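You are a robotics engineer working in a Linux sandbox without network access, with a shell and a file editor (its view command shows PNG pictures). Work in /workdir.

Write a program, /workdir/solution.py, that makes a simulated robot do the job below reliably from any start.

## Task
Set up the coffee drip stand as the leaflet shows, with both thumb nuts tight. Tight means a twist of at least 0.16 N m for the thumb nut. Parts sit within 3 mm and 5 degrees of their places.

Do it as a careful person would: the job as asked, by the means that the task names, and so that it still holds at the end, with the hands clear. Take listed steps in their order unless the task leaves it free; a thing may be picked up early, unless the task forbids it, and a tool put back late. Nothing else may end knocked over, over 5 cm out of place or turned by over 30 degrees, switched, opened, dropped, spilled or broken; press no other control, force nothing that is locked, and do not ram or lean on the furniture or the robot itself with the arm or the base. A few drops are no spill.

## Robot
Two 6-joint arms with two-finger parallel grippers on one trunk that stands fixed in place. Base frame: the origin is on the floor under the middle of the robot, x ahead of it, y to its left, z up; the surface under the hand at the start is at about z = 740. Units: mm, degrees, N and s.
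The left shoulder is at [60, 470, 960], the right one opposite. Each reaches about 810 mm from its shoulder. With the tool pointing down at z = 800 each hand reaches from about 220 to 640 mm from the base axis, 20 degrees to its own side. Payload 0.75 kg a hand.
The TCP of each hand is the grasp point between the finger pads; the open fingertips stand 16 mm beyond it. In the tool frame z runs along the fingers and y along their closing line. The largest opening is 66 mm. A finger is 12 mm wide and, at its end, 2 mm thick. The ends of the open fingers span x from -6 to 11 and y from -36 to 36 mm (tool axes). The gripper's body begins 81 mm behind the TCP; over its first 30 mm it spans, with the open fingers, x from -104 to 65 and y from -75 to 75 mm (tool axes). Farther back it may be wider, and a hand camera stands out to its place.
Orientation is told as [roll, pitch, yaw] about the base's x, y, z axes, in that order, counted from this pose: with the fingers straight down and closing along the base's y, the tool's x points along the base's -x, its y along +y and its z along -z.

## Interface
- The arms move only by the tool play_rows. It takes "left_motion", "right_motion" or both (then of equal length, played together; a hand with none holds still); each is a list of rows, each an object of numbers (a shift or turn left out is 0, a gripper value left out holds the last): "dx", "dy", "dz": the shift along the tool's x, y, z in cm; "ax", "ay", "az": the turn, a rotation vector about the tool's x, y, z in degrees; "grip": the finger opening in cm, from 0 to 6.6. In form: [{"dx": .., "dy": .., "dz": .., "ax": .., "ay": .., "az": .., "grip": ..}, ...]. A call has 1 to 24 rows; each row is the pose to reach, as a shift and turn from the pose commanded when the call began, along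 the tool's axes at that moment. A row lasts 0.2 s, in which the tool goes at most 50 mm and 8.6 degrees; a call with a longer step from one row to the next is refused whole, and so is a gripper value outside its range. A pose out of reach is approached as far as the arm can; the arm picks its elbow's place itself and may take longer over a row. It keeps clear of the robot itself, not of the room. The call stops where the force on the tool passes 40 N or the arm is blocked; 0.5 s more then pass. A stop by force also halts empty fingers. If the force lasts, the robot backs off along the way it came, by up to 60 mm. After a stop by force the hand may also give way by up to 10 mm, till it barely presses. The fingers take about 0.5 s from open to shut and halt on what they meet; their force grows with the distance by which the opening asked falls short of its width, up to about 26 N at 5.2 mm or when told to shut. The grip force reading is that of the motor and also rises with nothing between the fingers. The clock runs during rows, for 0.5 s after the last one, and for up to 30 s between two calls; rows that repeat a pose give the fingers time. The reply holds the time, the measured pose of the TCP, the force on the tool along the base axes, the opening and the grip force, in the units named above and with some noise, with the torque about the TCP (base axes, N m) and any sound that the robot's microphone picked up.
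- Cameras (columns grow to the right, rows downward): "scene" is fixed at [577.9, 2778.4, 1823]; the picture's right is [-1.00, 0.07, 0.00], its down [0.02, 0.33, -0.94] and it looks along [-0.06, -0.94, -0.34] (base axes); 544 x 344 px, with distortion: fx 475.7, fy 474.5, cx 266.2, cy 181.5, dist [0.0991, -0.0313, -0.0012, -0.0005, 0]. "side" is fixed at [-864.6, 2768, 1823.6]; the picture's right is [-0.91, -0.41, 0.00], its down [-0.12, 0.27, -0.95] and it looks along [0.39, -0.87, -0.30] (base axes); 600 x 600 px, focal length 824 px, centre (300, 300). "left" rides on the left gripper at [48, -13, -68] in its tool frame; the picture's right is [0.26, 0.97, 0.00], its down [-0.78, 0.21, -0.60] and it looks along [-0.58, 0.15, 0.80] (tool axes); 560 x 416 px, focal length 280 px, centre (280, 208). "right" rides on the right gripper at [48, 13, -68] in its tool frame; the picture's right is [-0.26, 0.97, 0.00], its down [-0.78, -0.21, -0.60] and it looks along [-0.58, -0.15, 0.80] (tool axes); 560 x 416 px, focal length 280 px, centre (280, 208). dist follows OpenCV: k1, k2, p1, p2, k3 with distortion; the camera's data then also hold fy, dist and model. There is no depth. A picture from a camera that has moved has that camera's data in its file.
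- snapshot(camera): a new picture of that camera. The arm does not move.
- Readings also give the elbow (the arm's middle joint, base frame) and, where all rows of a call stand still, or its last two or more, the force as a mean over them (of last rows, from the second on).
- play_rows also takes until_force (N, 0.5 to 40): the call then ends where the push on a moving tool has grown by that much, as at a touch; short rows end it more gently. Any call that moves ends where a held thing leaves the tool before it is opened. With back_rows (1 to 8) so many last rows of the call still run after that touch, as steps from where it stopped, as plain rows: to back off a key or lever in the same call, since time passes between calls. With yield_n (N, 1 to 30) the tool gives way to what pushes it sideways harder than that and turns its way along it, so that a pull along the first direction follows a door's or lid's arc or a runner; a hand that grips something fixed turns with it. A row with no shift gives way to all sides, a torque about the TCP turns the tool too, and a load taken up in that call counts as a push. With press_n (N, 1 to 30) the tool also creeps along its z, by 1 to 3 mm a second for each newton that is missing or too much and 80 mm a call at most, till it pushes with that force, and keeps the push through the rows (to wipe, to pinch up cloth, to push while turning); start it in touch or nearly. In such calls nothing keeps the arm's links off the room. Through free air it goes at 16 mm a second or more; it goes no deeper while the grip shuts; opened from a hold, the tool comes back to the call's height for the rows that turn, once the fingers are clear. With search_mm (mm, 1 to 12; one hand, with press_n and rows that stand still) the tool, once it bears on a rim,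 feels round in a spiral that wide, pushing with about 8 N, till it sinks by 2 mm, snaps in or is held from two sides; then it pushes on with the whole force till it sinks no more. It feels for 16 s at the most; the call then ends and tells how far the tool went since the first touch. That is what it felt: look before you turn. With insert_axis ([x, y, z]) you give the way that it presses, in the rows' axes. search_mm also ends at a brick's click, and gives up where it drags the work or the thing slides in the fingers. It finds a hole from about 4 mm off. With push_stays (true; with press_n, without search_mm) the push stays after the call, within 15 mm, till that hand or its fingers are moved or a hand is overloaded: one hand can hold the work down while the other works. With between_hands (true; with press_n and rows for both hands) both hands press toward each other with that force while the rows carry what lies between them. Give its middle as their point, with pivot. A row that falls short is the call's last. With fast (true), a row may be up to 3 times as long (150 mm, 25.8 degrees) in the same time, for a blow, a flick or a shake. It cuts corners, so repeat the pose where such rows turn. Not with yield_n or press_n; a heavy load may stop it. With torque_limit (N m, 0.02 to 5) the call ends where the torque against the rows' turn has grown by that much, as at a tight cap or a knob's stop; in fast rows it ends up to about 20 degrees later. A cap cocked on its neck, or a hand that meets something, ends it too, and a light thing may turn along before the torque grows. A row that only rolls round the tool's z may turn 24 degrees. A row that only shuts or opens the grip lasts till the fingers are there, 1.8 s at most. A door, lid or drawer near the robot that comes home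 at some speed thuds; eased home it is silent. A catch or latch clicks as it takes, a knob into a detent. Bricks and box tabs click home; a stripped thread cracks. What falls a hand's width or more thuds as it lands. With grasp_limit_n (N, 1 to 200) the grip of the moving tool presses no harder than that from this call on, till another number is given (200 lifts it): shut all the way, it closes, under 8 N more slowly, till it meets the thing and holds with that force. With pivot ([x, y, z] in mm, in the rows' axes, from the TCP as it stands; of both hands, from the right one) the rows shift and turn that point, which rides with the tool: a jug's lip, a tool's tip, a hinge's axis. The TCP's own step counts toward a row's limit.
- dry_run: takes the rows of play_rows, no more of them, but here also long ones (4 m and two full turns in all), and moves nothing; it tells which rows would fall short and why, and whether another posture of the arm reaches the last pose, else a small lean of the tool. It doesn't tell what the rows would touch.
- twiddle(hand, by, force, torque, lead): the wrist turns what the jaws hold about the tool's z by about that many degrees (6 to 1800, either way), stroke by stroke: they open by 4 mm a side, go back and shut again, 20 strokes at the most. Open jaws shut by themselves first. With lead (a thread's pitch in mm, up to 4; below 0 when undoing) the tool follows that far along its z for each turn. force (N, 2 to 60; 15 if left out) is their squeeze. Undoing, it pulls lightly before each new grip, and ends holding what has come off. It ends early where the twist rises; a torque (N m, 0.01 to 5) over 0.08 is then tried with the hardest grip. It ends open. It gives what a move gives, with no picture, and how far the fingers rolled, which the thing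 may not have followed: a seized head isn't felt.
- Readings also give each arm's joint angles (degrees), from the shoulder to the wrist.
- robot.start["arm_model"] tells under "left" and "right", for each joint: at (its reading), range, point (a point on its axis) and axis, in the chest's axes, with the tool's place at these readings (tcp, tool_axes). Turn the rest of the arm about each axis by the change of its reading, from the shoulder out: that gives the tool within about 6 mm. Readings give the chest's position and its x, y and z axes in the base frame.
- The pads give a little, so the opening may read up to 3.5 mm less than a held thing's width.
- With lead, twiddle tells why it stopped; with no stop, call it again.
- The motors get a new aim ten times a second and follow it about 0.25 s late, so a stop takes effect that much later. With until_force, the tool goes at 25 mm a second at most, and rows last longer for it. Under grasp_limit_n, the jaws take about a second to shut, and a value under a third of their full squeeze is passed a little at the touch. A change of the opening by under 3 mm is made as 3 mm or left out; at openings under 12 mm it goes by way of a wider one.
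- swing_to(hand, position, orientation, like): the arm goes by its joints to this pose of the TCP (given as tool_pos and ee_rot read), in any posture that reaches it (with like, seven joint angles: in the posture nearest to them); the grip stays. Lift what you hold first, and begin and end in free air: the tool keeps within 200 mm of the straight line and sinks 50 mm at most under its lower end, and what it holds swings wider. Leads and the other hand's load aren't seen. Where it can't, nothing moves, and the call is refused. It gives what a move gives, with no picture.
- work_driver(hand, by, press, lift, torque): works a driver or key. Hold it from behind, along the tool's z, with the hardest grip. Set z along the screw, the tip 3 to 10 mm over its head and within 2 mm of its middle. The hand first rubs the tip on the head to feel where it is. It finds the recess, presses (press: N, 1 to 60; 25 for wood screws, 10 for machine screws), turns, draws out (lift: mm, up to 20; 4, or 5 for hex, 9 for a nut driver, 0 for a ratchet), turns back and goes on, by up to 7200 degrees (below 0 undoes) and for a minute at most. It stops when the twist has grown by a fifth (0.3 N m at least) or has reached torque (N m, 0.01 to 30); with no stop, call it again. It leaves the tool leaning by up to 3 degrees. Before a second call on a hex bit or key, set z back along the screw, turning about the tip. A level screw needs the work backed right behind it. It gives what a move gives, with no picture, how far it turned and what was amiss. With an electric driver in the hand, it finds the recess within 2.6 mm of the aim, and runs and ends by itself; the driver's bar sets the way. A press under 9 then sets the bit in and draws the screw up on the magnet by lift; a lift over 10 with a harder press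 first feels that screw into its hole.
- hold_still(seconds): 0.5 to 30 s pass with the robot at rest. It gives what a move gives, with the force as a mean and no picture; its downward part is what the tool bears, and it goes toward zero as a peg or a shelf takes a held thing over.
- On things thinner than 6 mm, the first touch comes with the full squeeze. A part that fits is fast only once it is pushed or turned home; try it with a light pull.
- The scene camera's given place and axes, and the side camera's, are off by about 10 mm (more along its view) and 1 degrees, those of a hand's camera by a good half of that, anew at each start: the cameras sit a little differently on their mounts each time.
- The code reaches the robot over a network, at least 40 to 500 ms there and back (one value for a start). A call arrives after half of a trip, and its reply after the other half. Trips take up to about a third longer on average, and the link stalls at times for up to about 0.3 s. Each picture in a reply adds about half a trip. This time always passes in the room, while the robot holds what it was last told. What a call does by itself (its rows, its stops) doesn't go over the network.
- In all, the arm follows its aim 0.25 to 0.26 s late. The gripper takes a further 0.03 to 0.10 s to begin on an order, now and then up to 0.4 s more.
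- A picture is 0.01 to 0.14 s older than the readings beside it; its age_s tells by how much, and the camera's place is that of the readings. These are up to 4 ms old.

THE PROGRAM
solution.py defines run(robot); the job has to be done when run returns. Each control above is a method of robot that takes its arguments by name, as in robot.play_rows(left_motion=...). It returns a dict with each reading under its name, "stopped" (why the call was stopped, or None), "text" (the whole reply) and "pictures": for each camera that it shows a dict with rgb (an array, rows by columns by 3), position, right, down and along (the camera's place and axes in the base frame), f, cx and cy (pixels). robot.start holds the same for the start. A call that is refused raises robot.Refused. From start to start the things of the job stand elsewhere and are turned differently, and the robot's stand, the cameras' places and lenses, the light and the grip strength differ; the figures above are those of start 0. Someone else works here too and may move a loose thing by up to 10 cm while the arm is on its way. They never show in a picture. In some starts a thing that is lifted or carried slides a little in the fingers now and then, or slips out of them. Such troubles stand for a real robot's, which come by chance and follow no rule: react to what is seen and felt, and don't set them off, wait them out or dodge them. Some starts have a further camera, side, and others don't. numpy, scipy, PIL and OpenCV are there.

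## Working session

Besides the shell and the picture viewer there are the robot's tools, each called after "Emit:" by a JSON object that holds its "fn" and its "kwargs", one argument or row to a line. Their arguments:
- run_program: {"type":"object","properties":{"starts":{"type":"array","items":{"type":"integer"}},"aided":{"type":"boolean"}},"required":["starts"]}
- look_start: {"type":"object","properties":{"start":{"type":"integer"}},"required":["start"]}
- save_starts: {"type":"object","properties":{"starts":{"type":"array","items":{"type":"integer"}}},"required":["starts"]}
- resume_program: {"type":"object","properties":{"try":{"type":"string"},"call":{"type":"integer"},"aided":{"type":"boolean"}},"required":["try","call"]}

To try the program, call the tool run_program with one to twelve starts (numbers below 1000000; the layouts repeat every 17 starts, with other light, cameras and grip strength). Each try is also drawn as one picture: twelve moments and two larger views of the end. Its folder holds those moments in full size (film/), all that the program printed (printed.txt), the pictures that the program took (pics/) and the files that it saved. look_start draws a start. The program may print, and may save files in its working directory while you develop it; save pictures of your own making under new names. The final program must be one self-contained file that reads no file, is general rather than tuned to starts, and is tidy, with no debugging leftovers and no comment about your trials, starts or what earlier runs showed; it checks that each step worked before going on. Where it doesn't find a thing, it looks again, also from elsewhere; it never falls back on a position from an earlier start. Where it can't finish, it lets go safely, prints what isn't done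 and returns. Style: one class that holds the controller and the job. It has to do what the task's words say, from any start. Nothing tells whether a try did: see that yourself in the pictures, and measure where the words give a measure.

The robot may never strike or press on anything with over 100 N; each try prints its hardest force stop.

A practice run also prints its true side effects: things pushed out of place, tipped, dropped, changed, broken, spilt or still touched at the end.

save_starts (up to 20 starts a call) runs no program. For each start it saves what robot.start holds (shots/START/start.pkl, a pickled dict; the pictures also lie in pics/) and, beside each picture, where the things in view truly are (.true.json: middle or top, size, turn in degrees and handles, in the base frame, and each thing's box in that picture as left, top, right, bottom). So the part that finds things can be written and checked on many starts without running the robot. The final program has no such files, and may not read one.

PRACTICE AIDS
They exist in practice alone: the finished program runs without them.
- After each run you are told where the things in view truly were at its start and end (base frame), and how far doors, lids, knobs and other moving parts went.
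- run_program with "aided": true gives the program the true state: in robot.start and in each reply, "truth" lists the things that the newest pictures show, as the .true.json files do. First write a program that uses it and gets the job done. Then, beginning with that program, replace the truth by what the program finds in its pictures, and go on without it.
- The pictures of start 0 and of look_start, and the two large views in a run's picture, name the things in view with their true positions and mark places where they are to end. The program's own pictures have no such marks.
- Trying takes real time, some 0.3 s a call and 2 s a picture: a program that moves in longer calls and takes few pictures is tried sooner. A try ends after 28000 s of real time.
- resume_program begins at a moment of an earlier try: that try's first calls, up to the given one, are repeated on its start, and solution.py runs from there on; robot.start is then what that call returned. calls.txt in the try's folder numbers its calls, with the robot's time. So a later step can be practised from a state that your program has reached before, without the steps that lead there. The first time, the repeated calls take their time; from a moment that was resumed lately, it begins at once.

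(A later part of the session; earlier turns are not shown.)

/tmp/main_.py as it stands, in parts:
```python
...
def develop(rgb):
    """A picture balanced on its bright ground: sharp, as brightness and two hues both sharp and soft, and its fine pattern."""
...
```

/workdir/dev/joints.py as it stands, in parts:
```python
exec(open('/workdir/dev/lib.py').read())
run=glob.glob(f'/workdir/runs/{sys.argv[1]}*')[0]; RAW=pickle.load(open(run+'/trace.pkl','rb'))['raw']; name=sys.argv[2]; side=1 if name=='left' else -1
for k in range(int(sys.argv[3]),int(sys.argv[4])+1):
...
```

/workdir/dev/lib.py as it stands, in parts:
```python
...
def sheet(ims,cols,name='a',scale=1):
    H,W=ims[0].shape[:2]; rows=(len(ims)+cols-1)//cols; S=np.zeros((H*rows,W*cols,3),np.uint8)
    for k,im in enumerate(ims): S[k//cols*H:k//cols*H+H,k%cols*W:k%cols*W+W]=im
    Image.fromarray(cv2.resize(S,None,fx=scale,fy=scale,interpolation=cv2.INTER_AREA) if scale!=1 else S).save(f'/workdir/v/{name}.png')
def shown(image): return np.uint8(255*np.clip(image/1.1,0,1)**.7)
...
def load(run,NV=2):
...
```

Emit:
{"fn": "run_program", "kwargs": {
  "starts": [204,205,206,207,208,209,210,211,212,213,214,215],
  "aided": false
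}}

```text
start 204: the program ran to its end; ended at 1756 s after 933 calls; force stops 0; side effects: none; picture: runs/026_start204/film.png
truly, at the start (base frame, mm): drip pan middle [574.0, 412.0, 757.0], turned 91.0 degrees; drip grid middle [538.0, -275.0, 766.0], turned -90.0 degrees; stand bridge middle [326.0, 74.0, 762.0], turned -96.0 degrees; coffee brush middle [320.0, -360.0, 787.0], turned -90.0 degrees; coffee beaker middle [422.0, 230.0, 785.0], turned -90.0 degrees; filter cup middle [418.0, -177.0, 777.0], turned 87.0 degrees; press disc middle [417.0, -398.0, 767.0], turned -103.0 degrees; filter lid middle [320.0, -220.0, 761.0], turned 55.0 degrees; stand post middle [380.0, 415.0, 825.0], turned -90.0 degrees; coffee beaker middle [536.0, 224.0, 785.0], turned 86.0 degrees; filter cup middle [430.0, -283.0, 777.0], turned -90.0 degrees; press disc middle [293.0, -428.0, 764.0], turned -179.0 degrees; filter lid middle [316.0, 340.0, 761.0], turned -166.0 degrees; stand post middle [445.0, 415.0, 825.0], turned -90.0 degrees; thumb nut middle [309.0, 427.0, 755.0], turned -129.0 degrees; thumb nut middle [436.0, 374.0, 755.0], turned 176.0 degrees
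truly, at the end (base frame, mm): drip pan middle [461.0, 16.0, 775.0], turned -90.0 degrees; drip grid middle [461.0, 15.0, 788.0], turned -90.0 degrees; stand bridge middle [460.0, 16.0, 902.0], turned -90.0 degrees; coffee brush middle [460.0, 15.0, 917.0], turned -124.0 degrees; coffee beaker middle [461.0, 67.0, 821.0], turned 2.0 degrees; filter cup middle [460.0, 68.0, 921.0], turned -8.0 degrees; press disc middle [461.0, 68.0, 930.0], turned 3.0 degrees; filter lid middle [461.0, -36.0, 957.0], turned -19.0 degrees; stand post middle [460.0, 145.0, 843.0], turned -2.0 degrees; coffee beaker middle [462.0, -37.0, 821.0], turned 115.0 degrees; filter cup middle [461.0, -36.0, 921.0], turned 1.0 degrees; press disc middle [461.0, -37.0, 930.0], turned 1.0 degrees; filter lid middle [460.0, 68.0, 957.0], turned -2.0 degrees; stand post middle [460.0, -115.0, 843.0], turned -93.0 degrees; thumb nut middle [460.0, 145.0, 915.0], turned -155.0 degrees; thumb nut middle [460.0, -115.0, 915.0], turned -59.0 degrees
setback: the nut sits askew

start 205: the program ran to its end; ended at 1564 s after 750 calls; force stops 2, the hardest at 53 N; side effects: ds nut0 on the floor; picture: runs/026_start205/film.png
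truly, at the start (base frame, mm): drip pan middle [673.0, 364.0, 757.0], turned 160.0 degrees; drip grid middle [638.0, -275.0, 766.0], turned -90.0 degrees; stand bridge middle [392.0, 31.0, 762.0], turned -90.0 degrees; coffee brush middle [420.0, -360.0, 787.0], turned -90.0 degrees; coffee beaker middle [508.0, 239.0, 785.0], turned -70.0 degrees; filter cup middle [530.0, -195.0, 777.0], turned -90.0 degrees; press disc middle [436.0, -206.0, 767.0], turned 85.0 degrees; filter lid middle [440.0, -275.0, 761.0], turned -90.0 degrees; stand post middle [480.0, 415.0, 825.0], turned -90.0 degrees; coffee beaker middle [510.0, 348.0, 785.0], turned 25.0 degrees; filter cup middle [530.0, -283.0, 777.0], turned -90.0 degrees; press disc middle [486.0, -408.0, 767.0], turned 161.0 degrees; filter lid middle [372.0, 434.0, 759.0], turned -128.0 degrees; stand post middle [545.0, 415.0, 825.0], turned -90.0 degrees; thumb nut middle [652.0, 167.0, 755.0], turned -151.0 degrees; thumb nut middle [361.0, 256.0, 749.0], turned 120.0 degrees
truly, at the end (base frame, mm): drip pan middle [576.0, -9.0, 775.0], turned 103.0 degrees; drip grid middle [575.0, -8.0, 788.0], turned -77.0 degrees; stand bridge middle [473.0, -124.0, 874.0], turned -4.0 degrees; coffee brush middle [421.0, -360.0, 787.0], turned -90.0 degrees; coffee beaker middle [502.0, -91.0, 784.0], turned -60.0 degrees; filter cup middle [531.0, -195.0, 777.0], turned -90.0 degrees; press disc middle [437.0, -206.0, 767.0], turned 85.0 degrees; filter lid middle [441.0, -275.0, 761.0], turned -90.0 degrees; stand post middle [390.0, 11.0, 756.0], turned 172.0 degrees; coffee beaker middle [449.0, 82.0, 774.0], turned 88.0 degrees; filter cup middle [531.0, -283.0, 777.0], turned -90.0 degrees; press disc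 middle [487.0, -408.0, 767.0], turned 162.0 degrees; filter lid middle [372.0, 434.0, 758.0], turned -128.0 degrees; stand post middle [602.0, -134.0, 843.0], turned 103.0 degrees; thumb nut middle [610.0, 938.0, 14.0], turned 18.0 degrees; thumb nut middle [574.0, 355.0, 755.0], turned -11.0 degrees
setback: the nut sits askew
setback: the nut is not in its seat
setback: the left arm was stopped: stopped in row 6 (left hand): the force on the tool passed its limit at 40 N (the readings are from after the stop); the commanded pose is now the measured one
setback: the left arm was stopped: stopped in row 5 (left hand): the force on the tool passed its limit at 53 N (the readings are from after the stop); the commanded pose is now the measured one
setback: the fingers missed the nut
setback: the fingers missed the nut
setback: the fingers missed the nut
setback: the fingers missed the nut
setback: the fingers missed the nut
Not done: nut, cup, disc, lid, brush. The reason: the fingers missed the nut.

start 206: the program ran to its end; ended at 2178 s after 1067 calls; force stops 0; side effects: none; picture: runs/026_start206/film.png
truly, at the start (base frame, mm): drip pan middle [632.0, 255.0, 757.0], turned -90.0 degrees; drip grid middle [638.0, -325.0, 766.0], turned -90.0 degrees; stand bridge middle [418.0, -35.0, 762.0], turned -90.0 degrees; coffee brush middle [420.0, -410.0, 787.0], turned -90.0 degrees; coffee beaker middle [514.0, 199.0, 785.0], turned -100.0 degrees; filter cup middle [607.0, -484.0, 773.0], turned -171.0 degrees; press disc middle [534.0, -249.0, 767.0], turned 13.0 degrees; filter lid middle [482.0, -441.0, 761.0], turned -74.0 degrees; stand post middle [480.0, 365.0, 825.0], turned -90.0 degrees; coffee beaker middle [382.0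, 343.0, 785.0], turned 87.0 degrees; filter cup middle [482.0, -349.0, 777.0], turned 154.0 degrees; press disc middle [363.0, -316.0, 766.0], turned -91.0 degrees; filter lid middle [376.0, 248.0, 761.0], turned -81.0 degrees; stand post middle [545.0, 365.0, 825.0], turned -90.0 degrees; thumb nut middle [419.0, 158.0, 755.0], turned -135.0 degrees; thumb nut middle [360.0, 163.0, 749.0], turned 126.0 degrees
truly, at the end (base frame, mm): drip pan middle [560.0, -34.0, 775.0], turned -90.0 degrees; drip grid middle [561.0, -34.0, 788.0], turned -90.0 degrees; stand bridge middle [560.0, -34.0, 902.0], turned -90.0 degrees; coffee brush middle [560.0, -34.0, 917.0], turned -105.0 degrees; coffee beaker middle [561.0, -88.0, 821.0], turned 172.0 degrees; filter cup middle [560.0, 18.0, 921.0], turned -47.0 degrees; press disc middle [560.0, 18.0, 930.0], turned -32.0 degrees; filter lid middle [561.0, -86.0, 957.0], turned -104.0 degrees; stand post middle [559.0, 96.0, 843.0], turned -2.0 degrees; coffee beaker middle [560.0, 16.0, 821.0], turned -3.0 degrees; filter cup middle [561.0, -86.0, 921.0], turned 125.0 degrees; press disc middle [560.0, -86.0, 930.0], turned 178.0 degrees; filter lid middle [561.0, 19.0, 957.0], turned -157.0 degrees; stand post middle [560.0, -165.0, 843.0], turned 178.0 degrees; thumb nut middle [560.0, -165.0, 915.0], turned 135.0 degrees; thumb nut middle [559.0, 96.0, 915.0], turned -62.0 degrees
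setback: the right arm was stopped: stopped in row 5 (right hand): the held thing left the tool; the commanded pose is now the measured one
setback: the fingers are held up at the nut
setback: the cup is not where it was

start 207: the program ran to its end; ended at 1821 s after 827 calls; force stops 0; side effects: none; picture: runs/026_start207/film.png
truly, at the start (base frame, mm): drip pan middle [532.0, 305.0, 757.0], turned -90.0 degrees; drip grid middle [538.0, -275.0, 766.0], turned -90.0 degrees; stand bridge middle [318.0, 15.0, 762.0], turned -90.0 degrees; coffee brush middle [320.0, -360.0, 787.0], turned -90.0 degrees; coffee beaker middle [422.0, 230.0, 785.0], turned -90.0 degrees; filter cup middle [430.0, -195.0, 777.0], turned -90.0 degrees; press disc middle [340.0, -190.0, 767.0], turned -90.0 degrees; filter lid middle [288.0, -271.0, 761.0], turned -55.0 degrees; stand post middle [380.0, 415.0, 825.0], turned -90.0 degrees; coffee beaker middle [422.0, 320.0, 785.0], turned -90.0 degrees; filter cup middle [430.0, -283.0, 777.0], turned -90.0 degrees; press disc middle [383.0, -404.0, 767.0], turned -161.0 degrees; filter lid middle [299.0, 422.0, 761.0], turned -107.0 degrees; stand post middle [445.0, 415.0, 825.0], turned -90.0 degrees; thumb nut middle [282.0, 283.0, 755.0], turned 145.0 degrees; thumb nut middle [305.0, 226.0, 755.0], turned 39.0 degrees
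truly, at the end (base frame, mm): drip pan middle [461.0, 16.0, 775.0], turned -90.0 degrees; drip grid middle [460.0, 16.0, 788.0], turned -90.0 degrees; stand bridge middle [460.0, 15.0, 902.0], turned -90.0 degrees; coffee brush middle [460.0, 15.0, 917.0], turned -134.0 degrees; coffee beaker middle [460.0, -37.0, 821.0], turned -50.0 degrees; filter cup middle [460.0, 68.0, 921.0], turned -32.0 degrees; filter lid middle [461.0, -37.0, 957.0], turned 126.0 degrees; stand post middle [460.0, 145.0, 843.0], turned -2.0 degrees; coffee beaker middle [460.0, 67.0, 821.0], turned -147.0 degrees; filter cup middle [461.0, -37.0, 921.0], turned 6.0 degrees; filter lid middle [460.0, 69.0, 957.0], turned -16.0 degrees; stand post middle [460.0, -114.0, 843.0], turned 88.0 degrees; thumb nut middle [460.0, 145.0, 915.0], turned 158.0 degrees; thumb nut middle [460.0, -114.0, 915.0], turned -14.0 degrees

start 208: the program ran to its end; ended at 1944 s after 1032 calls; force stops 0; side effects: none; picture: runs/026_start208/film.png
truly, at the start (base frame, mm): drip pan middle [582.0, 205.0, 757.0], turned -90.0 degrees; drip grid middle [588.0, -375.0, 766.0], turned -90.0 degrees; stand bridge middle [368.0, -85.0, 762.0], turned -90.0 degrees; coffee brush middle [370.0, -460.0, 787.0], turned -90.0 degrees; coffee beaker middle [472.0, 130.0, 785.0], turned -90.0 degrees; filter cup middle [480.0, -295.0, 777.0], turned -90.0 degrees; press disc middle [336.0, -286.0, 767.0], turned -158.0 degrees; filter lid middle [366.0, -371.0, 761.0], turned 180.0 degrees; stand post middle [430.0, 315.0, 825.0], turned -90.0 degrees; coffee beaker middle [494.0, 242.0, 785.0], turned -179.0 degrees; filter cup middle [452.0, -464.0, 777.0], turned 102.0 degrees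; press disc middle [546.0, -524.0, 765.0], turned -114.0 degrees; filter lid middle [378.0, 250.0, 761.0], turned -90.0 degrees; stand post middle [495.0, 315.0, 825.0], turned -90.0 degrees; thumb nut middle [308.0, 303.0, 754.0], turned -89.0 degrees; thumb nut middle [582.0, 356.0, 749.0], turned -85.0 degrees
truly, at the end (base frame, mm): drip pan middle [510.0, -84.0, 775.0], turned -90.0 degrees; drip grid middle [510.0, -84.0, 788.0], turned -90.0 degrees; stand bridge middle [510.0, -84.0, 902.0], turned 90.0 degrees; coffee brush middle [511.0, -83.0, 917.0], turned -121.0 degrees; coffee beaker middle [510.0, -135.0, 821.0], turned -59.0 degrees; filter cup middle [512.0, -32.0, 921.0], turned -136.0 degrees; press disc middle [510.0, -137.0, 930.0], turned 109.0 degrees; filter lid middle [510.0, -136.0, 957.0], turned 105.0 degrees; stand post middle [510.0, 45.0, 843.0], turned -92.0 degrees; coffee beaker middle [511.0, -32.0, 821.0], turned 90.0 degrees; filter cup middle [510.0, -136.0, 921.0], turned 179.0 degrees; filter lid middle [511.0, -33.0, 957.0], turned -166.0 degrees; stand post middle [510.0, -215.0, 843.0], turned 87.0 degrees; thumb nut middle [510.0, -215.0, 915.0], turned -21.0 degrees; thumb nut middle [510.0, 45.0, 915.0], turned 39.0 degrees
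setback: the right arm was stopped: stopped in row 7 (right hand): the held thing left the tool; the commanded pose is now the measured one
setback: the left arm was stopped: stopped in row 4 (left hand): the held thing left the tool; the commanded pose is now the measured one

start 209: the program ran to its end; ended at 1879 s after 926 calls; force stops 0; side effects: none; picture: runs/026_start209/film.png
truly, at the start (base frame, mm): drip pan middle [653.0, 352.0, 756.0], turned -50.0 degrees; drip grid middle [645.0, -381.0, 762.0], turned -176.0 degrees; stand bridge middle [355.0, -53.0, 762.0], turned 87.0 degrees; coffee brush middle [370.0, -410.0, 787.0], turned -90.0 degrees; coffee beaker middle [556.0, 178.0, 785.0], turned -159.0 degrees; filter cup middle [584.0, -280.0, 777.0], turned 139.0 degrees; press disc middle [322.0, -251.0, 767.0], turned -77.0 degrees; filter lid middle [358.0, -340.0, 761.0], turned 59.0 degrees; stand post middle [430.0, 365.0, 825.0], turned -90.0 degrees; coffee beaker middle [343.0, 390.0, 785.0], turned 119.0 degrees; filter cup middle [480.0, -333.0, 777.0], turned -90.0 degrees; press disc middle [432.0, -454.0, 767.0], turned -126.0 degrees; filter lid middle [378.0, 300.0, 761.0], turned -90.0 degrees; stand post middle [495.0, 365.0, 825.0], turned -90.0 degrees; thumb nut middle [339.0, 174.0, 755.0], turned 33.0 degrees; thumb nut middle [311.0, 315.0, 749.0], turned 64.0 degrees
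truly, at the end (base frame, mm): drip pan middle [511.0, -36.0, 775.0], turned -90.0 degrees; drip grid middle [510.0, -36.0, 788.0], turned 90.0 degrees; stand bridge middle [510.0, -35.0, 902.0], turned 90.0 degrees; coffee brush middle [509.0, -36.0, 917.0], turned 60.0 degrees; coffee beaker middle [510.0, 15.0, 821.0], turned -145.0 degrees; filter cup middle [509.0, 16.0, 921.0], turned 124.0 degrees; filter lid middle [509.0, -88.0, 957.0], turned 164.0 degrees; stand post middle [510.0, 95.0, 843.0], turned -2.0 degrees; coffee beaker middle [510.0, -88.0, 821.0], turned -166.0 degrees; filter cup middle [510.0, -87.0, 921.0], turned -1.0 degrees; press disc middle [509.0, 15.0, 930.0], turned -138.0 degrees; filter lid middle [509.0, 16.0, 957.0], turned -57.0 degrees; stand post middle [510.0, -165.0, 843.0], turned -2.0 degrees; thumb nut middle [510.0, -165.0, 915.0], turned 156.0 degrees; thumb nut middle [510.0, 95.0, 915.0], turned 17.0 degrees

start 210: the program ran to its end; ended at 2301 s after 1176 calls; force stops 0; side effects: none; picture: runs/026_start210/film.png
truly, at the start (base frame, mm): drip pan middle [682.0, 255.0, 757.0], turned -90.0 degrees; drip grid middle [746.0, -361.0, 762.0], turned -125.0 degrees; stand bridge middle [468.0, -35.0, 762.0], turned -90.0 degrees; coffee brush middle [470.0, -410.0, 787.0], turned -90.0 degrees; coffee beaker middle [574.0, 195.0, 785.0], turned 91.0 degrees; filter cup middle [580.0, -245.0, 777.0], turned -90.0 degrees; press disc middle [451.0, -235.0, 767.0], turned -102.0 degrees; filter lid middle [490.0, -325.0, 761.0], turned -90.0 degrees; stand post middle [530.0, 365.0, 825.0], turned -90.0 degrees; coffee beaker middle [443.0, 394.0, 785.0], turned 123.0 degrees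; filter cup middle [580.0, -333.0, 777.0], turned -90.0 degrees; press disc middle [463.0, -478.0, 764.0], turned -134.0 degrees; filter lid middle [456.0, 260.0, 761.0], turned -80.0 degrees; stand post middle [595.0, 365.0, 825.0], turned -90.0 degrees; thumb nut middle [501.0, 152.0, 755.0], turned -49.0 degrees; thumb nut middle [414.0, 148.0, 753.0], turned -87.0 degrees
truly, at the end (base frame, mm): drip pan middle [610.0, -34.0, 775.0], turned -91.0 degrees; drip grid middle [609.0, -35.0, 788.0], turned -90.0 degrees; stand bridge middle [611.0, -34.0, 902.0], turned -91.0 degrees; coffee brush middle [610.0, -35.0, 917.0], turned 0.0 degrees; coffee beaker middle [610.0, 17.0, 821.0], turned 136.0 degrees; filter cup middle [609.0, -87.0, 921.0], turned -135.0 degrees; filter lid middle [610.0, -87.0, 957.0], turned -15.0 degrees; stand post middle [608.0, -165.0, 843.0], turned 177.0 degrees; coffee beaker middle [610.0, -87.0, 821.0], turned 44.0 degrees; filter cup middle [612.0, 18.0, 921.0], turned -152.0 degrees; press disc middle [610.0, -87.0, 930.0], turned -29.0 degrees; filter lid middle [611.0, 18.0, 957.0], turned -170.0 degrees; stand post middle [611.0, 96.0, 843.0], turned -3.0 degrees; thumb nut middle [609.0, -165.0, 915.0], turned -116.0 degrees; thumb nut middle [612.0, 96.0, 915.0], turned -35.0 degrees
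setback: the beaker sits askew
setback: the disc sits askew

start 211: the program ran to its end; ended at 1887 s after 853 calls; force stops 0; side effects: none; picture: runs/026_start211/film.png
truly, at the start (base frame, mm): drip pan middle [635.0, 381.0, 757.0], turned 124.0 degrees; drip grid middle [588.0, -325.0, 766.0], turned -90.0 degrees; stand bridge middle [368.0, -35.0, 762.0], turned -90.0 degrees; coffee brush middle [370.0, -410.0, 787.0], turned -90.0 degrees; coffee beaker middle [549.0, 174.0, 785.0], turned -100.0 degrees; filter cup middle [418.0, -242.0, 777.0], turned -135.0 degrees; press disc middle [335.0, -250.0, 767.0], turned 79.0 degrees; filter lid middle [390.0, -325.0, 761.0], turned -90.0 degrees; stand post middle [430.0, 365.0, 825.0], turned -90.0 degrees; coffee beaker middle [450.0, 289.0, 785.0], turned -176.0 degrees; filter cup middle [483.0, -348.0, 777.0], turned -102.0 degrees; press disc middle [379.0, -472.0, 766.0], turned -124.0 degrees; filter lid middle [340.0, 409.0, 758.0], turned -147.0 degrees; stand post middle [495.0, 365.0, 825.0], turned -90.0 degrees; thumb nut middle [321.0, 188.0, 755.0], turned 50.0 degrees; thumb nut middle [363.0, 315.0, 755.0], turned -71.0 degrees
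truly, at the end (base frame, mm): drip pan middle [511.0, -35.0, 775.0], turned 90.0 degrees; drip grid middle [511.0, -34.0, 788.0], turned -90.0 degrees; stand bridge middle [511.0, -34.0, 902.0], turned -90.0 degrees; coffee brush middle [511.0, -34.0, 917.0], turned -120.0 degrees; coffee beaker middle [511.0, -86.0, 821.0], turned -71.0 degrees; filter cup middle [511.0, -87.0, 921.0], turned -48.0 degrees; filter lid middle [511.0, -87.0, 957.0], turned -5.0 degrees; stand post middle [510.0, 95.0, 843.0], turned -2.0 degrees; coffee beaker middle [510.0, 17.0, 821.0], turned 78.0 degrees; filter cup middle [510.0, 18.0, 921.0], turned -133.0 degrees; press disc middle [510.0, 17.0, 930.0], turned 29.0 degrees; filter lid middle [509.0, 18.0, 957.0], turned 63.0 degrees; stand post middle [511.0, -164.0, 843.0], turned -2.0 degrees; thumb nut middle [511.0, -164.0, 915.0], turned -175.0 degrees; thumb nut middle [510.0, 95.0, 915.0], turned -85.0 degrees

start 212: the program ran to its end; ended at 2423 s after 1157 calls; force stops 0; side effects: none; picture: runs/026_start212/film.png
truly, at the start (base frame, mm): drip pan middle [605.0, 306.0, 757.0], turned 60.0 degrees; drip grid middle [588.0, -325.0, 766.0], turned -90.0 degrees; stand bridge middle [352.0, -15.0, 762.0], turned -100.0 degrees; coffee brush middle [370.0, -410.0, 787.0], turned -90.0 degrees; coffee beaker middle [471.0, 204.0, 785.0], turned 92.0 degrees; filter cup middle [480.0, -245.0, 777.0], turned -90.0 degrees; press disc middle [361.0, -244.0, 767.0], turned -92.0 degrees; filter lid middle [352.0, -351.0, 761.0], turned -12.0 degrees; stand post middle [430.0, 365.0, 825.0], turned -90.0 degrees; coffee beaker middle [362.0, 415.0, 782.0], turned 1.0 degrees; filter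 cup middle [497.0, -335.0, 777.0], turned 4.0 degrees; press disc middle [433.0, -412.0, 767.0], turned -29.0 degrees; filter lid middle [348.0, 295.0, 761.0], turned -15.0 degrees; stand post middle [495.0, 365.0, 825.0], turned -90.0 degrees; thumb nut middle [311.0, 217.0, 749.0], turned 105.0 degrees; thumb nut middle [404.0, 215.0, 755.0], turned 147.0 degrees
truly, at the end (base frame, mm): drip pan middle [511.0, -35.0, 775.0], turned 90.0 degrees; drip grid middle [510.0, -35.0, 788.0], turned -90.0 degrees; stand bridge middle [510.0, -35.0, 902.0], turned -90.0 degrees; coffee brush middle [511.0, -35.0, 917.0], turned 75.0 degrees; coffee beaker middle [512.0, -86.0, 821.0], turned 33.0 degrees; filter cup middle [510.0, 16.0, 921.0], turned -120.0 degrees; filter lid middle [512.0, -87.0, 957.0], turned 93.0 degrees; stand post middle [510.0, 95.0, 843.0], turned 178.0 degrees; coffee beaker middle [510.0, 18.0, 821.0], turned 32.0 degrees; filter cup middle [511.0, -86.0, 921.0], turned 94.0 degrees; press disc middle [511.0, -87.0, 930.0], turned 47.0 degrees; filter lid middle [510.0, 16.0, 957.0], turned -120.0 degrees; stand post middle [510.0, -165.0, 843.0], turned -2.0 degrees; thumb nut middle [510.0, -165.0, 915.0], turned -17.0 degrees; thumb nut middle [510.0, 95.0, 915.0], turned -149.0 degrees
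setback: the post is not in its seat
setback: the post does not go in
setback: the post is not where it was
setback: the nut is not where it was

start 213: the program ran to its end; ended at 2190 s after 1022 calls; force stops 0; side effects: none; picture: runs/026_start213/film.png
truly, at the start (base frame, mm): drip pan middle [626.0, 329.0, 757.0], turned 134.0 degrees; drip grid middle [601.0, -443.0, 762.0], turned -75.0 degrees; stand bridge middle [385.0, -21.0, 762.0], turned 85.0 degrees; coffee brush middle [370.0, -410.0, 787.0], turned -90.0 degrees; coffee beaker middle [462.0, 267.0, 785.0], turned 91.0 degrees; filter cup middle [555.0, -241.0, 777.0], turned 105.0 degrees; press disc middle [371.0, -302.0, 767.0], turned 143.0 degrees; filter lid middle [458.0, -444.0, 761.0], turned 141.0 degrees; stand post middle [430.0, 365.0, 825.0], turned -90.0 degrees; coffee beaker middle [565.0, 172.0, 785.0], turned 5.0 degrees; filter cup middle [480.0, -333.0, 777.0], turned -90.0 degrees; press disc middle [345.0, -479.0, 764.0], turned 121.0 degrees; filter lid middle [340.0, 340.0, 761.0], turned -100.0 degrees; stand post middle [495.0, 365.0, 825.0], turned -90.0 degrees; thumb nut middle [311.0, 194.0, 749.0], turned 86.0 degrees; thumb nut middle [373.0, 237.0, 755.0], turned -136.0 degrees
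truly, at the end (base frame, mm): drip pan middle [511.0, -35.0, 775.0], turned 90.0 degrees; drip grid middle [510.0, -35.0, 788.0], turned -90.0 degrees; stand bridge middle [511.0, -35.0, 902.0], turned 90.0 degrees; coffee brush middle [510.0, -36.0, 917.0], turned -97.0 degrees; coffee beaker middle [510.0, 18.0, 821.0], turned 0.0 degrees; filter cup middle [511.0, 18.0, 921.0], turned 71.0 degrees; press disc middle [511.0, 19.0, 930.0], turned -123.0 degrees; filter lid middle [511.0, -87.0, 957.0], turned 126.0 degrees; stand post middle [510.0, 95.0, 843.0], turned -2.0 degrees; coffee beaker middle [511.0, -88.0, 821.0], turned -146.0 degrees; filter cup middle [511.0, -86.0, 921.0], turned 15.0 degrees; press disc middle [511.0, -87.0, 930.0], turned -78.0 degrees; filter lid middle [511.0, 17.0, 957.0], turned -40.0 degrees; stand post middle [510.0, -164.0, 843.0], turned -2.0 degrees; thumb nut middle [510.0, -164.0, 915.0], turned 58.0 degrees; thumb nut middle [510.0, 95.0, 915.0], turned -66.0 degrees
setback: the beaker cannot be seated as it is held
setback: the right arm was stopped: stopped in row 7 (right hand): the held thing left the tool; the commanded pose is now the measured one

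start 214: the program ran to its end; ended at 1591 s after 845 calls; force stops 0; side effects: none; picture: runs/026_start214/film.png
truly, at the start (base frame, mm): drip pan middle [637.0, 328.0, 757.0], turned -59.0 degrees; drip grid middle [638.0, -368.0, 766.0], turned 114.0 degrees; stand bridge middle [368.0, -35.0, 762.0], turned -90.0 degrees; coffee brush middle [370.0, -410.0, 787.0], turned -90.0 degrees; coffee beaker middle [472.0, 180.0, 785.0], turned -90.0 degrees; filter cup middle [480.0, -245.0, 777.0], turned -90.0 degrees; press disc middle [345.0, -243.0, 767.0], turned 47.0 degrees; filter lid middle [482.0, -440.0, 761.0], turned -147.0 degrees; stand post middle [430.0, 365.0, 825.0], turned -90.0 degrees; coffee beaker middle [455.0, 262.0, 785.0], turned -25.0 degrees; filter cup middle [480.0, -333.0, 777.0], turned -90.0 degrees; press disc middle [376.0, -460.0, 767.0], turned -10.0 degrees; filter lid middle [335.0, 267.0, 761.0], turned 175.0 degrees; stand post middle [495.0, 365.0, 825.0], turned -90.0 degrees; thumb nut middle [358.0, 145.0, 755.0], turned 57.0 degrees; thumb nut middle [313.0, 349.0, 751.0], turned -123.0 degrees
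truly, at the end (base frame, mm): drip pan middle [510.0, -35.0, 775.0], turned -90.0 degrees; drip grid middle [510.0, -35.0, 788.0], turned 90.0 degrees; stand bridge middle [509.0, -35.0, 902.0], turned -90.0 degrees; coffee brush middle [510.0, -34.0, 917.0], turned -120.0 degrees; coffee beaker middle [511.0, -87.0, 821.0], turned -178.0 degrees; filter cup middle [509.0, 18.0, 921.0], turned -134.0 degrees; press disc middle [510.0, 17.0, 930.0], turned -11.0 degrees; filter lid middle [510.0, -86.0, 957.0], turned -56.0 degrees; stand post middle [509.0, 95.0, 843.0], turned -2.0 degrees; coffee beaker middle [508.0, 18.0, 821.0], turned -116.0 degrees; filter cup middle [510.0, -86.0, 921.0], turned -3.0 degrees; press disc middle [510.0, -86.0, 930.0], turned -69.0 degrees; filter lid middle [509.0, 18.0, 957.0], turned 71.0 degrees; stand post middle [510.0, -164.0, 843.0], turned -2.0 degrees; thumb nut middle [511.0, -164.0, 915.0], turned -170.0 degrees; thumb nut middle [509.0, 95.0, 915.0], turned -139.0 degrees

start 215: the program ran to its end; ended at 2242 s after 995 calls; force stops 0; side effects: none; picture: runs/026_start215/film.png
truly, at the start (base frame, mm): drip pan middle [638.0, 197.0, 757.0], turned 72.0 degrees; drip grid middle [647.0, -491.0, 762.0], turned 176.0 degrees; stand bridge middle [368.0, -135.0, 762.0], turned -90.0 degrees; coffee brush middle [370.0, -510.0, 787.0], turned -90.0 degrees; coffee beaker middle [460.0, 164.0, 785.0], turned -17.0 degrees; filter cup middle [480.0, -345.0, 777.0], turned -90.0 degrees; press disc middle [485.0, -420.0, 767.0], turned 53.0 degrees; filter lid middle [390.0, -425.0, 761.0], turned -90.0 degrees; stand post middle [430.0, 265.0, 825.0], turned -90.0 degrees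; coffee beaker middle [328.0, 183.0, 785.0], turned -13.0 degrees; filter cup middle [573.0, -396.0, 777.0], turned 97.0 degrees; press disc middle [313.0, -344.0, 766.0], turned -100.0 degrees; filter lid middle [354.0, 275.0, 761.0], turned -62.0 degrees; stand post middle [495.0, 265.0, 825.0], turned -90.0 degrees; thumb nut middle [361.0, 112.0, 755.0], turned -133.0 degrees; thumb nut middle [605.0, -87.0, 755.0], turned 173.0 degrees
truly, at the end (base frame, mm): drip pan middle [511.0, -134.0, 775.0], turned 90.0 degrees; drip grid middle [511.0, -134.0, 788.0], turned -90.0 degrees; stand bridge middle [511.0, -135.0, 902.0], turned -90.0 degrees; coffee brush middle [510.0, -136.0, 917.0], turned -107.0 degrees; coffee beaker middle [511.0, -83.0, 821.0], turned -76.0 degrees; filter cup middle [510.0, -187.0, 921.0], turned 119.0 degrees; press disc middle [509.0, -187.0, 930.0], turned -98.0 degrees; filter lid middle [509.0, -187.0, 957.0], turned -106.0 degrees; stand post middle [510.0, -5.0, 843.0], turned -91.0 degrees; coffee beaker middle [511.0, -187.0, 821.0], turned -15.0 degrees; filter cup middle [510.0, -83.0, 921.0], turned -176.0 degrees; filter lid middle [511.0, -83.0, 957.0], turned -151.0 degrees; stand post middle [510.0, -265.0, 843.0], turned 87.0 degrees; thumb nut middle [510.0, -5.0, 915.0], turned 84.0 degrees; thumb nut middle [510.0, -265.0, 915.0], turned -48.0 degrees; sugar pot middle [505.0, 617.0, 766.0], turned -125.0 degrees
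setback: the fingers are held up at the beaker
```

View /workdir/runs/026_start205/film.png

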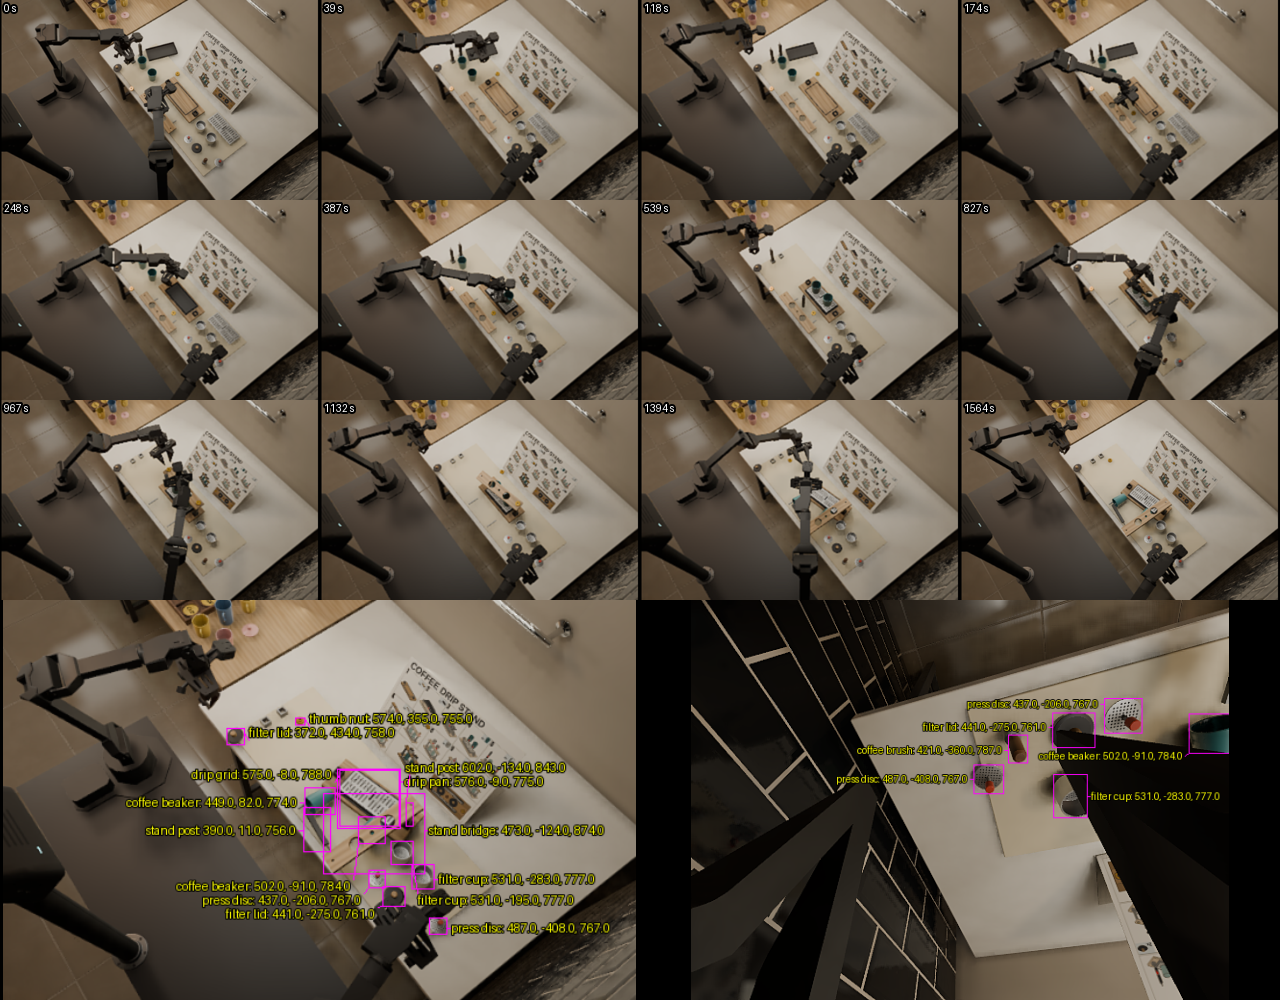

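```bash
cd /workdir; cp solution.py solution_026.py; cp -r src src_026; ls runs/026_start205 runs/026_start205/film; ls runs/026_start205/pics | wc -l; head -5 runs/026_start205/calls.txt; grep -n "stopped\|force on" runs/026_start205/calls.txt | cut -c1-200 | head -20; cat dev/show.py; cat dev/trace.py dev/full.py
```

```text
runs/026_start205:
calls.txt
film
film.png
pics
printed.txt
solution.py

runs/026_start205/film:
00_0s.png
01_39s.png
02_118s.png
03_174s.png
04_248s.png
05_387s.png
06_539s.png
07_827s.png
08_967s.png
09_1132s.png
10_1394s.png
11_1564s.png
322
1 2.1 s play_rows
2 6.6 s play_rows
3 11.2 s play_rows
4 12.6 s hold_still
5 13.0 s snapshot
"""usage: show.py run call [call...] [-k zoom] [-c x0,y0,x1,y1] [-raw]"""
exec(open('/workdir/dev/lib.py').read())
a=sys.argv[1:]; raw='-raw' in a; a=[x for x in a if x!='-raw']
def opt(n,d):
    if n in a: i=a.index(n); v=a[i+1]; del a[i:i+2]; return v
    return d
k=int(opt('-k',1)); box=[int(x) for x in opt('-c','0,0,560,416').split(',')]; cols=int(opt('-n',3))
run=glob.glob(f'/workdir/runs/{a[0]}*')[0]; S={s['call']:s for s in pickle.load(open(run+'/trace.pkl','rb'))['shots']}; ims=[]
RAW=pickle.load(open(run+'/trace.pkl','rb'))['raw']; C=[k+1 for k,r in enumerate(RAW) if r[0]=='snapshot']
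PIC=dict(zip(C[::-1],sorted(glob.glob(run+'/pics/*.png'),key=lambda f:-int(os.path.basename(f).split('_')[0]))))
for c in map(int,a[1:]):
    f=PIC[c]; v=develop(np.array(Image.open(f).convert('RGB')))
    if c in S and not raw:
        s=S[c]; v.lens=Record(focal=s['lens'][0],centre=s["lens"][1],size=(416,560)); v.camera=s['camera']; v.free=finger_free(v.lens,s['mount'],s["width"])
        if s.get('other') is not None: cover_balls(v,v.camera,*s['other'][:2])
        B=[(SHAPES[t[0]],t[1]) for t in s['things']]; im=overlay(Record(things=B,bodies=lambda:B),v,k=k)
    else: im=cv2.resize(shown(v.image),None,fx=k,fy=k,interpolation=cv2.INTER_CUBIC)
    im=np.ascontiguousarray(im[box[1]*k:box[3]*k,box[0]*k:box[2]*k]); cv2.putText(im,str(c),(4,14),0,.5,(255,0,0),2); ims.append(im)
sheet(ims,min(cols,len(ims)))
import pickle, time, traceback
np.set_printoptions(precision=1,suppress=True,linewidth=200)
class Traced(DripStand):
    """dev only: logs what the program does"""
    def __init__(s,robot):
        class R:
            start=robot.start; Refused=robot.Refused
            def __getattr__(r,n):
                def f(**kw):
                    s.calls+=1
                    try: rep=getattr(robot,n)(**kw)
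                    except robot.Refused as e:
                        s.say('  REFUSED',n,e); raise
                    s.last=(n,kw); s.t=rep.get('t',s.t)
                    if 'truth' in rep and n=='snapshot': s.truth=rep['truth']
                    s.raw.append((n,kw,{k:v for k,v in rep.items() if k!='pictures'}))
                    if rep.get('stopped') or 'out of reach' in rep['text']: s.say('  STOP',rep.get('stopped'),'|',rep['text'][:120].replace('\n',' '))
                    snd=[l for l in rep['text'].split('\n') if 'sound' in l.lower() or 'thud' in l or 'heard' in l]
                    if snd: s.say('  SOUND',snd)
                    return rep
                return f
        if len(robot.start.get('pictures',{}))<2:
            R.start=dict(robot.hold_still(seconds=.5),pictures={n:robot.snapshot(camera=n)['pictures'][n] for n in('left','right')})
        s.calls=0; s.t=0; s.raw=[]; s.shots=[]; s.out=open('log.txt','w'); s.truth=None; s.t0=time.process_time(); s.troubles=[]; s.w0=time.time()
        super().__init__(R())
    def say(s,*a): print(f'{s.calls:4d} {s.t:5.0f}',*a,file=s.out,flush=True)
    def snap(s,arm):
        v=super().snap(arm); v.call=s.calls; return v
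    def absorb(s,v,only=None,suspect=None):
        F=super().absorb(v,only,suspect)
        if only is None:
            s.shots.append(dict(call=v.call,arm=v.arm.name,camera=v.camera,mount=v.arm.mount,width=v.width,other=v.other_arm,lens=(v.lens.focal,v.lens.centre),things=[(t.kind,s.where(t),F.get(id(t))) for t in s.things],truth=s.truth))
            txt=' '.join(f"{'*' if t.holder else '?' if t is suspect else ''}{t.kind[:4]}:{F[id(t)]:.2f}" for t in s.things if id(t) in F and (t.holder or t is s.base or t is suspect or (s.seat and any(t is u for u in s.seat.supports))))
            s.say('  look',v.arm.name[0],txt, *[f'| hand {a.load.kind} {delta(a.load.pose,s.held0[a.name])/spread(1,1)}' for a in s.arms if a.load], s.miss())
        return F
    seat=None; held0={}
    def follow(s,view,thing,quality):
        T=s.where(thing); r=super().follow(view,thing,quality)
        if r: s.say('  FOLLOWED',thing.kind,f'{quality:.2f}',delta(s.where(thing),T)/spread(1,1))
        return r
    def miss(s):
        for a in s.arms:
            if a.load and s.seat is not None:
                return f'| off {s.off_seat(a.load,s.seat)} tilt {tilt_of(s.where(a.load))/DEG:.1f} sd {s.doubt(a.load,s.seat,s.cov):.2f}'
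        return ''
    def hand_over(s,thing,holder):
        super().hand_over(thing,holder)
        if holder: s.held0[holder.name]=thing.pose
    def settle(s,arm,goal,*a,**k):
        c=s.calls; r=super().settle(arm,goal,*a,**k); s.say('  settle',s.calls-c,(delta(s.tool(arm),goal)/spread(1,1))[:3]); return r
    def set_grip(s,arm,width,**k):
        T=s.tool(arm); r=super().set_grip(arm,width,**k); s.say(f'  grip {width:.0f} -> {arm.width:.1f} f{s.reply[arm.name+"_finger_force"]} moved',delta(s.tool(arm),T)[:3]); return r
    def plan(s,kind,seats):
        t=time.process_time(); r=super().plan(kind,seats); s.say(f'  plan cpu {time.process_time()-t:.1f}'); return r
    def take(s,plan):
        thing=plan.thing; T=s.where(thing)@plan.grip; s.say('TAKE',thing.kind,plan.arm.name,'SKEW' if norm(delta(plan.grip,plan.held))>.01 else '',f'cost {plan.cost:.1f} at',s.where(thing)[:3,3],f'tilt {tilt_of(thing.pose)/DEG:.0f} grip',(plan.grip@[0,0,10,1])[:3],f'rel {(180-tilt_of(plan.grip)/DEG)*np.sign(1e-6-plan.grip[2,0]):.0f} lean {180-tilt_of(T)/DEG:.0f} heading {np.arctan2(-T[0,1],T[1,1])/DEG:.0f}'); return super().take(plan)
    def put(s,arm,seat,*a,**k):
        s.seat=seat; thing=arm.load; s.say('PUT',thing.kind,arm.name,s.seat_pose(seat)[:3,3],'' if seat.final else f'TIP {tilt_of(seat.attitude)/DEG:.0f}' if tilt_of(seat.attitude) else 'STAGED')
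        try: return super().put(arm,seat,*a,**k)
        finally:
            s.seat=None; s.say('  end off',s.off_seat(thing,seat),f'tilt {tilt_of(s.where(thing))/DEG:.1f}')
    def vantage(s,arm,thing,seat,seated):
        t=time.process_time(); T,d=super().vantage(arm,thing,seat,seated); s.say(f'  vantage {s.doubt(thing,seat,s.cov):.2f}->{d:.2f} cpu {time.process_time()-t:.1f}',None if T is None else T[:3,3]); return T,d
    def rub(s,arm,goal,radius,*a,**k):
        r=super().rub(arm,goal,radius,*a,**k); s.say(f'  rub {radius}',(delta(s.tool(arm),goal)/spread(1,1)),'F',s.reply[arm.name+'_ft_force'],s.miss()); return r
    def stroke(s,arm,seat,*a,**k):
        r=super().stroke(arm,seat,*a,**k); s.say('  STROKE',np.round(r[0]/DEG),r[1:],s.off_seat(seat.part,seat)); return r
    def report(s,trouble):
        if not isinstance(trouble,RuntimeError): s.say('EXC',traceback.format_exc())
        s.say('SETBACK',repr(trouble)); s.troubles.append(f'{s.calls}:{trouble}')
    def forget(s,thing):
        s.say('  FORGET',thing.kind,s.where(thing)[:3,3],f'misfits {thing.misfits}'); return super().forget(thing)
    def adopt(s,kind,fits,views):
        r=super().adopt(kind,fits,views)
        for t,f in zip(r,fits): s.say('  adopt',kind,f'{f.quality:.2f}',t.pose[:3,3],f'tilt {tilt_of(t.pose)/DEG:.0f}')
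        return r
    def examine(s,kind,T):
        s.say('  EXAMINE',kind,carry(T,SHAPES[kind].middle),f'tilt {tilt_of(T)/DEG:.0f}'); return super().examine(kind,T)
    def seek(s,kind,hints=()):
        t=time.process_time(); m=s.missing(kind); r=super().seek(kind,hints)
        if m: s.say(f'  SOUGHT {kind} missing {m}->{s.missing(kind)} cpu {time.process_time()-t:.0f}')
        return r
    def do_step(s,kind):
        s.state(kind); s.dump()
        try: return super().do_step(kind)
        except RuntimeError as e:
            s.say('FAILED',kind,e); s.troubles.insert(0,'FAILED '+kind)
            raise
    def dump(s):
        s.say(f'cpu {time.process_time()-s.t0:.0f} wall {time.time()-s.w0:.0f}')
        pickle.dump(dict(shots=s.shots,raw=s.raw),open('trace.pkl','wb'))
    def state(s,name):
        d=dict(things=[{k:(v.name if k=='holder' and v else v) for k,v in vars(t).items() if k!='shape'} for t in s.things],cov=s.cov,board=s.board,arms=[{k:v for k,v in vars(a).items() if k not in('load','lens')} for a in s.arms],calls=s.calls)
        pickle.dump(d,open('before_'+name+'.pkl','wb')); s.say('STATE',name)
    def restore(s,d):
        s.things=[Record(**t,shape=SHAPES[t['kind']]) for t in d['things']]; s.cov=d['cov']; s.base=s.things[0]; s.board=d['board']
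        for a,b in zip(s.arms,d['arms']): vars(a).update(b)
        for t in s.things:
            if t.holder: t.holder=s.arms[t.holder=='right']; t.holder.load=t; s.held0[t.holder.name]=t.pose
def run(robot):
    j=Traced(robot)
    try: j.assemble()
    except Exception: j.say(traceback.format_exc()); print('CRASH',traceback.format_exc()[-300:])
    j.state('end'); j.dump(); print(f'{j.calls} calls {j.t:.0f}s', *[t[:50] for t in j.troubles[:8]],sep='; ')
```

```bash
cd /workdir && ls runs/026_start205/pics | tail -20; grep snapshot runs/026_start205/calls.txt | awk '{printf "%s:%s ", $1,$2}' ; echo; cat runs/026_start205/pics/$(ls runs/026_start205/pics | grep json | tail -1); tail -75 runs/026_start205/calls.txt | awk '{printf "%s:%s:%s ", $1,$2,substr($4,1,4)}'
```

```text
737_left.json
737_left.png
741_left.json
741_left.png
751_left.json
751_left.png
754_left.json
754_left.png
763_left.json
763_left.png
766_left.json
766_left.png
777_left.json
777_left.png
780_left.json
780_left.png
791_left.json
791_left.png
794_left.json
794_left.png
5:13.0 8:17.4 11:24.6 14:29.8 17:35.0 20:39.4 23:43.9 27:54.3 30:58.6 33:65.0 36:70.1 39:75.2 42:79.7 45:84.1 49:119.5 52:125.1 55:130.5 58:136.5 61:145.6 64:150.1 69:157.3 73:166.5 80:180.4 83:184.4 89:192.9 93:203.0 96:211.1 100:222.3 109:236.0 111:238.1 115:248.0 119:260.3 122:264.3 127:271.3 131:280.6 138:299.8 141:303.9 147:312.3 151:319.4 154:329.1 157:334.7 169:353.2 171:355.2 175:367.1 178:371.1 185:381.2 189:390.6 192:399.8 200:412.2 202:414.3 206:426.0 210:435.9 213:439.9 219:448.7 224:460.4 227:468.9 238:485.6 240:487.5 244:500.3 247:505.4 253:514.3 258:526.1 266:547.8 269:552.5 277:564.3 281:571.4 284:578.9 293:595.0 295:597.2 299:608.4 303:620.6 306:625.3 314:637.2 319:648.4 322:656.5 331:672.8 333:674.7 338:689.6 342:695.0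 350:707.3 354:716.1 357:723.5 369:743.1 371:745.0 376:760.8 379:764.6 385:772.9 391:793.0 394:801.1 397:805.6 418:863.3 421:868.0 424:872.6 433:886.8 435:888.8 440:906.4 444:916.3 448:921.5 454:930.2 459:942.6 462:951.1 465:956.2 472:967.3 474:969.3 478:983.3 482:995.1 486:1009.1 492:1020.6 496:1026.2 504:1037.2 508:1042.2 511:1050.0 525:1085.5 528:1090.9 531:1095.1 539:1107.4 541:1109.6 546:1125.7 551:1140.7 555:1153.9 560:1160.7 563:1168.1 566:1173.6 569:1179.3 573:1194.0 576:1198.1 584:1209.5 591:1230.4 600:1249.3 603:1258.2 606:1264.5 609:1270.2 612:1284.1 615:1292.7 618:1299.0 621:1304.6 627:1335.1 630:1341.4 638:1353.3 643:1368.5 646:1376.6 649:1380.9 658:1394.2 660:1396.3 666:1418.2 671:1433.2 676:1448.6 679:1455.9 683:1461.4 692:1474.9 695:1478.9 704:1492.5 707:1496.5 718:1513.5 721:1517.6 732:1534.2 735:1538.1 
{"position": [498.4, 93.6, 1000.9], "right": [-0.6982, 0.7072, -0.1119], "down": [0.3129, 0.442, 0.8407], "along": [0.644, 0.5518, -0.5298], "f": 279.8, "cx": 280.0, "cy": 208.0, "age_s": 0.027}676:1448.6:snap 677:1454.2:play 678:1455.6:hold 679:1455.9:snap 680:1458.2:play 681:1459.7:play 682:1461.0:hold 683:1461.4:snap 684:1463.4:play 685:1465.0:play 686:1466.2:play 687:1467.4:play 688:1469.6:play 689:1470.7:play 690:1473.2:play 691:1474.6:hold 692:1474.9:snap 693:1477.2:play 694:1478.5:hold 695:1478.9:snap 696:1481.0:play 697:1482.4:play 698:1483.7:play 699:1484.9:play 700:1487.2:play 701:1488.3:play 702:1490.8:play 703:1492.2:hold 704:1492.5:snap 705:1494.8:play 706:1496.2:hold 707:1496.5:snap 708:1498.7:play 709:1500.1:play 710:1501.5:play 711:1502.9:play 712:1504.2:play 713:1505.4:play 714:1507.6:play 715:1508.7:play 716:1511.8:play 717:1513.2:hold 718:1513.5:snap 719:1515.9:play 720:1517.2:hold 721:1517.6:snap 722:1519.8:play 723:1521.2:play 724:1522.6:play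 725:1524.0:play 726:1525.3:play 727:1526.3:play 728:1528.6:play 729:1529.7:play 730:1532.4:play 731:1533.8:hold 732:1534.2:snap 733:1536.5:play 734:1537.8:hold 735:1538.1:snap 736:1540.3:play 737:1541.7:play 738:1543.1:play 739:1544.5:play 740:1546.0:play 741:1547.6:play 742:1549.2:play 743:1550.7:play 744:1551.9:play 745:1553.2:play 746:1555.4:play 747:1556.4:play 748:1557.6:play 749:1558.7:play 750:1563.6:play 
```

```bash
cd /workdir && cat > dev/rawshow.py <<'EOF'
"""usage: rawshow.py run first_call last_call [cols] [scale]: pictures of a run without a trace"""
exec(open('/workdir/dev/lib.py').read())
run=glob.glob(f'/workdir/runs/{sys.argv[1]}*')[0]; a,b=int(sys.argv[2]),int(sys.argv[3]); cols=int(sys.argv[4]) if len(sys.argv)>4 else 4; sc=float(sys.argv[5]) if len(sys.argv)>5 else .75
C=[int(l.split()[0]) for l in open(run+'/calls.txt') if 'snapshot' in l]
PIC=dict(zip(C[::-1],sorted(glob.glob(run+'/pics/*.png'),key=lambda f:-int(os.path.basename(f).split('_')[0]))))
ims=[]
for c in C:
    if a<=c<=b:
        f=PIC[c]; im=np.ascontiguousarray(shown(develop(np.array(Image.open(f).convert('RGB'))).image)); cv2.putText(im,f"{c} {f.split('_')[-1][0]}",(4,20),0,.7,(255,0,0),2); ims.append(im)
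        print(c,os.path.basename(f),json.load(open(f[:-3]+'json'))['position'])
sheet(ims,min(cols,len(ims)),scale=sc)
EOF
python3 dev/rawshow.py 026_start205 454 546 4 .75
```

```text
454 504_left.png [335.0, 243.9, 854.0]
459 509_left.png [572.6, 131.8, 1037.2]
462 512_right.png [505.0, -20.9, 969.2]
465 515_right.png [495.8, 10.2, 988.1]
472 523_left.png [572.3, 151.4, 1062.2]
474 525_right.png [495.8, 10.5, 988.8]
478 529_left.png [467.4, 156.9, 1023.7]
482 533_right.png [454.3, 19.4, 1009.9]
486 537_left.png [569.7, 160.0, 1048.3]
492 544_left.png [493.1, 178.2, 1041.5]
496 548_left.png [498.2, 173.7, 1012.1]
504 556_left.png [502.2, 168.6, 1011.4]
508 560_left.png [500.0, 164.7, 1018.8]
511 563_right.png [459.8, -30.9, 1004.3]
525 578_left.png [499.9, 164.3, 1013.9]
528 581_right.png [426.0, -35.9, 1037.7]
531 584_right.png [437.5, -35.6, 1045.5]
539 592_left.png [487.2, 176.7, 1017.1]
541 594_right.png [437.3, -35.3, 1046.8]
546 599_left.png [569.9, 137.0, 1053.0]
```

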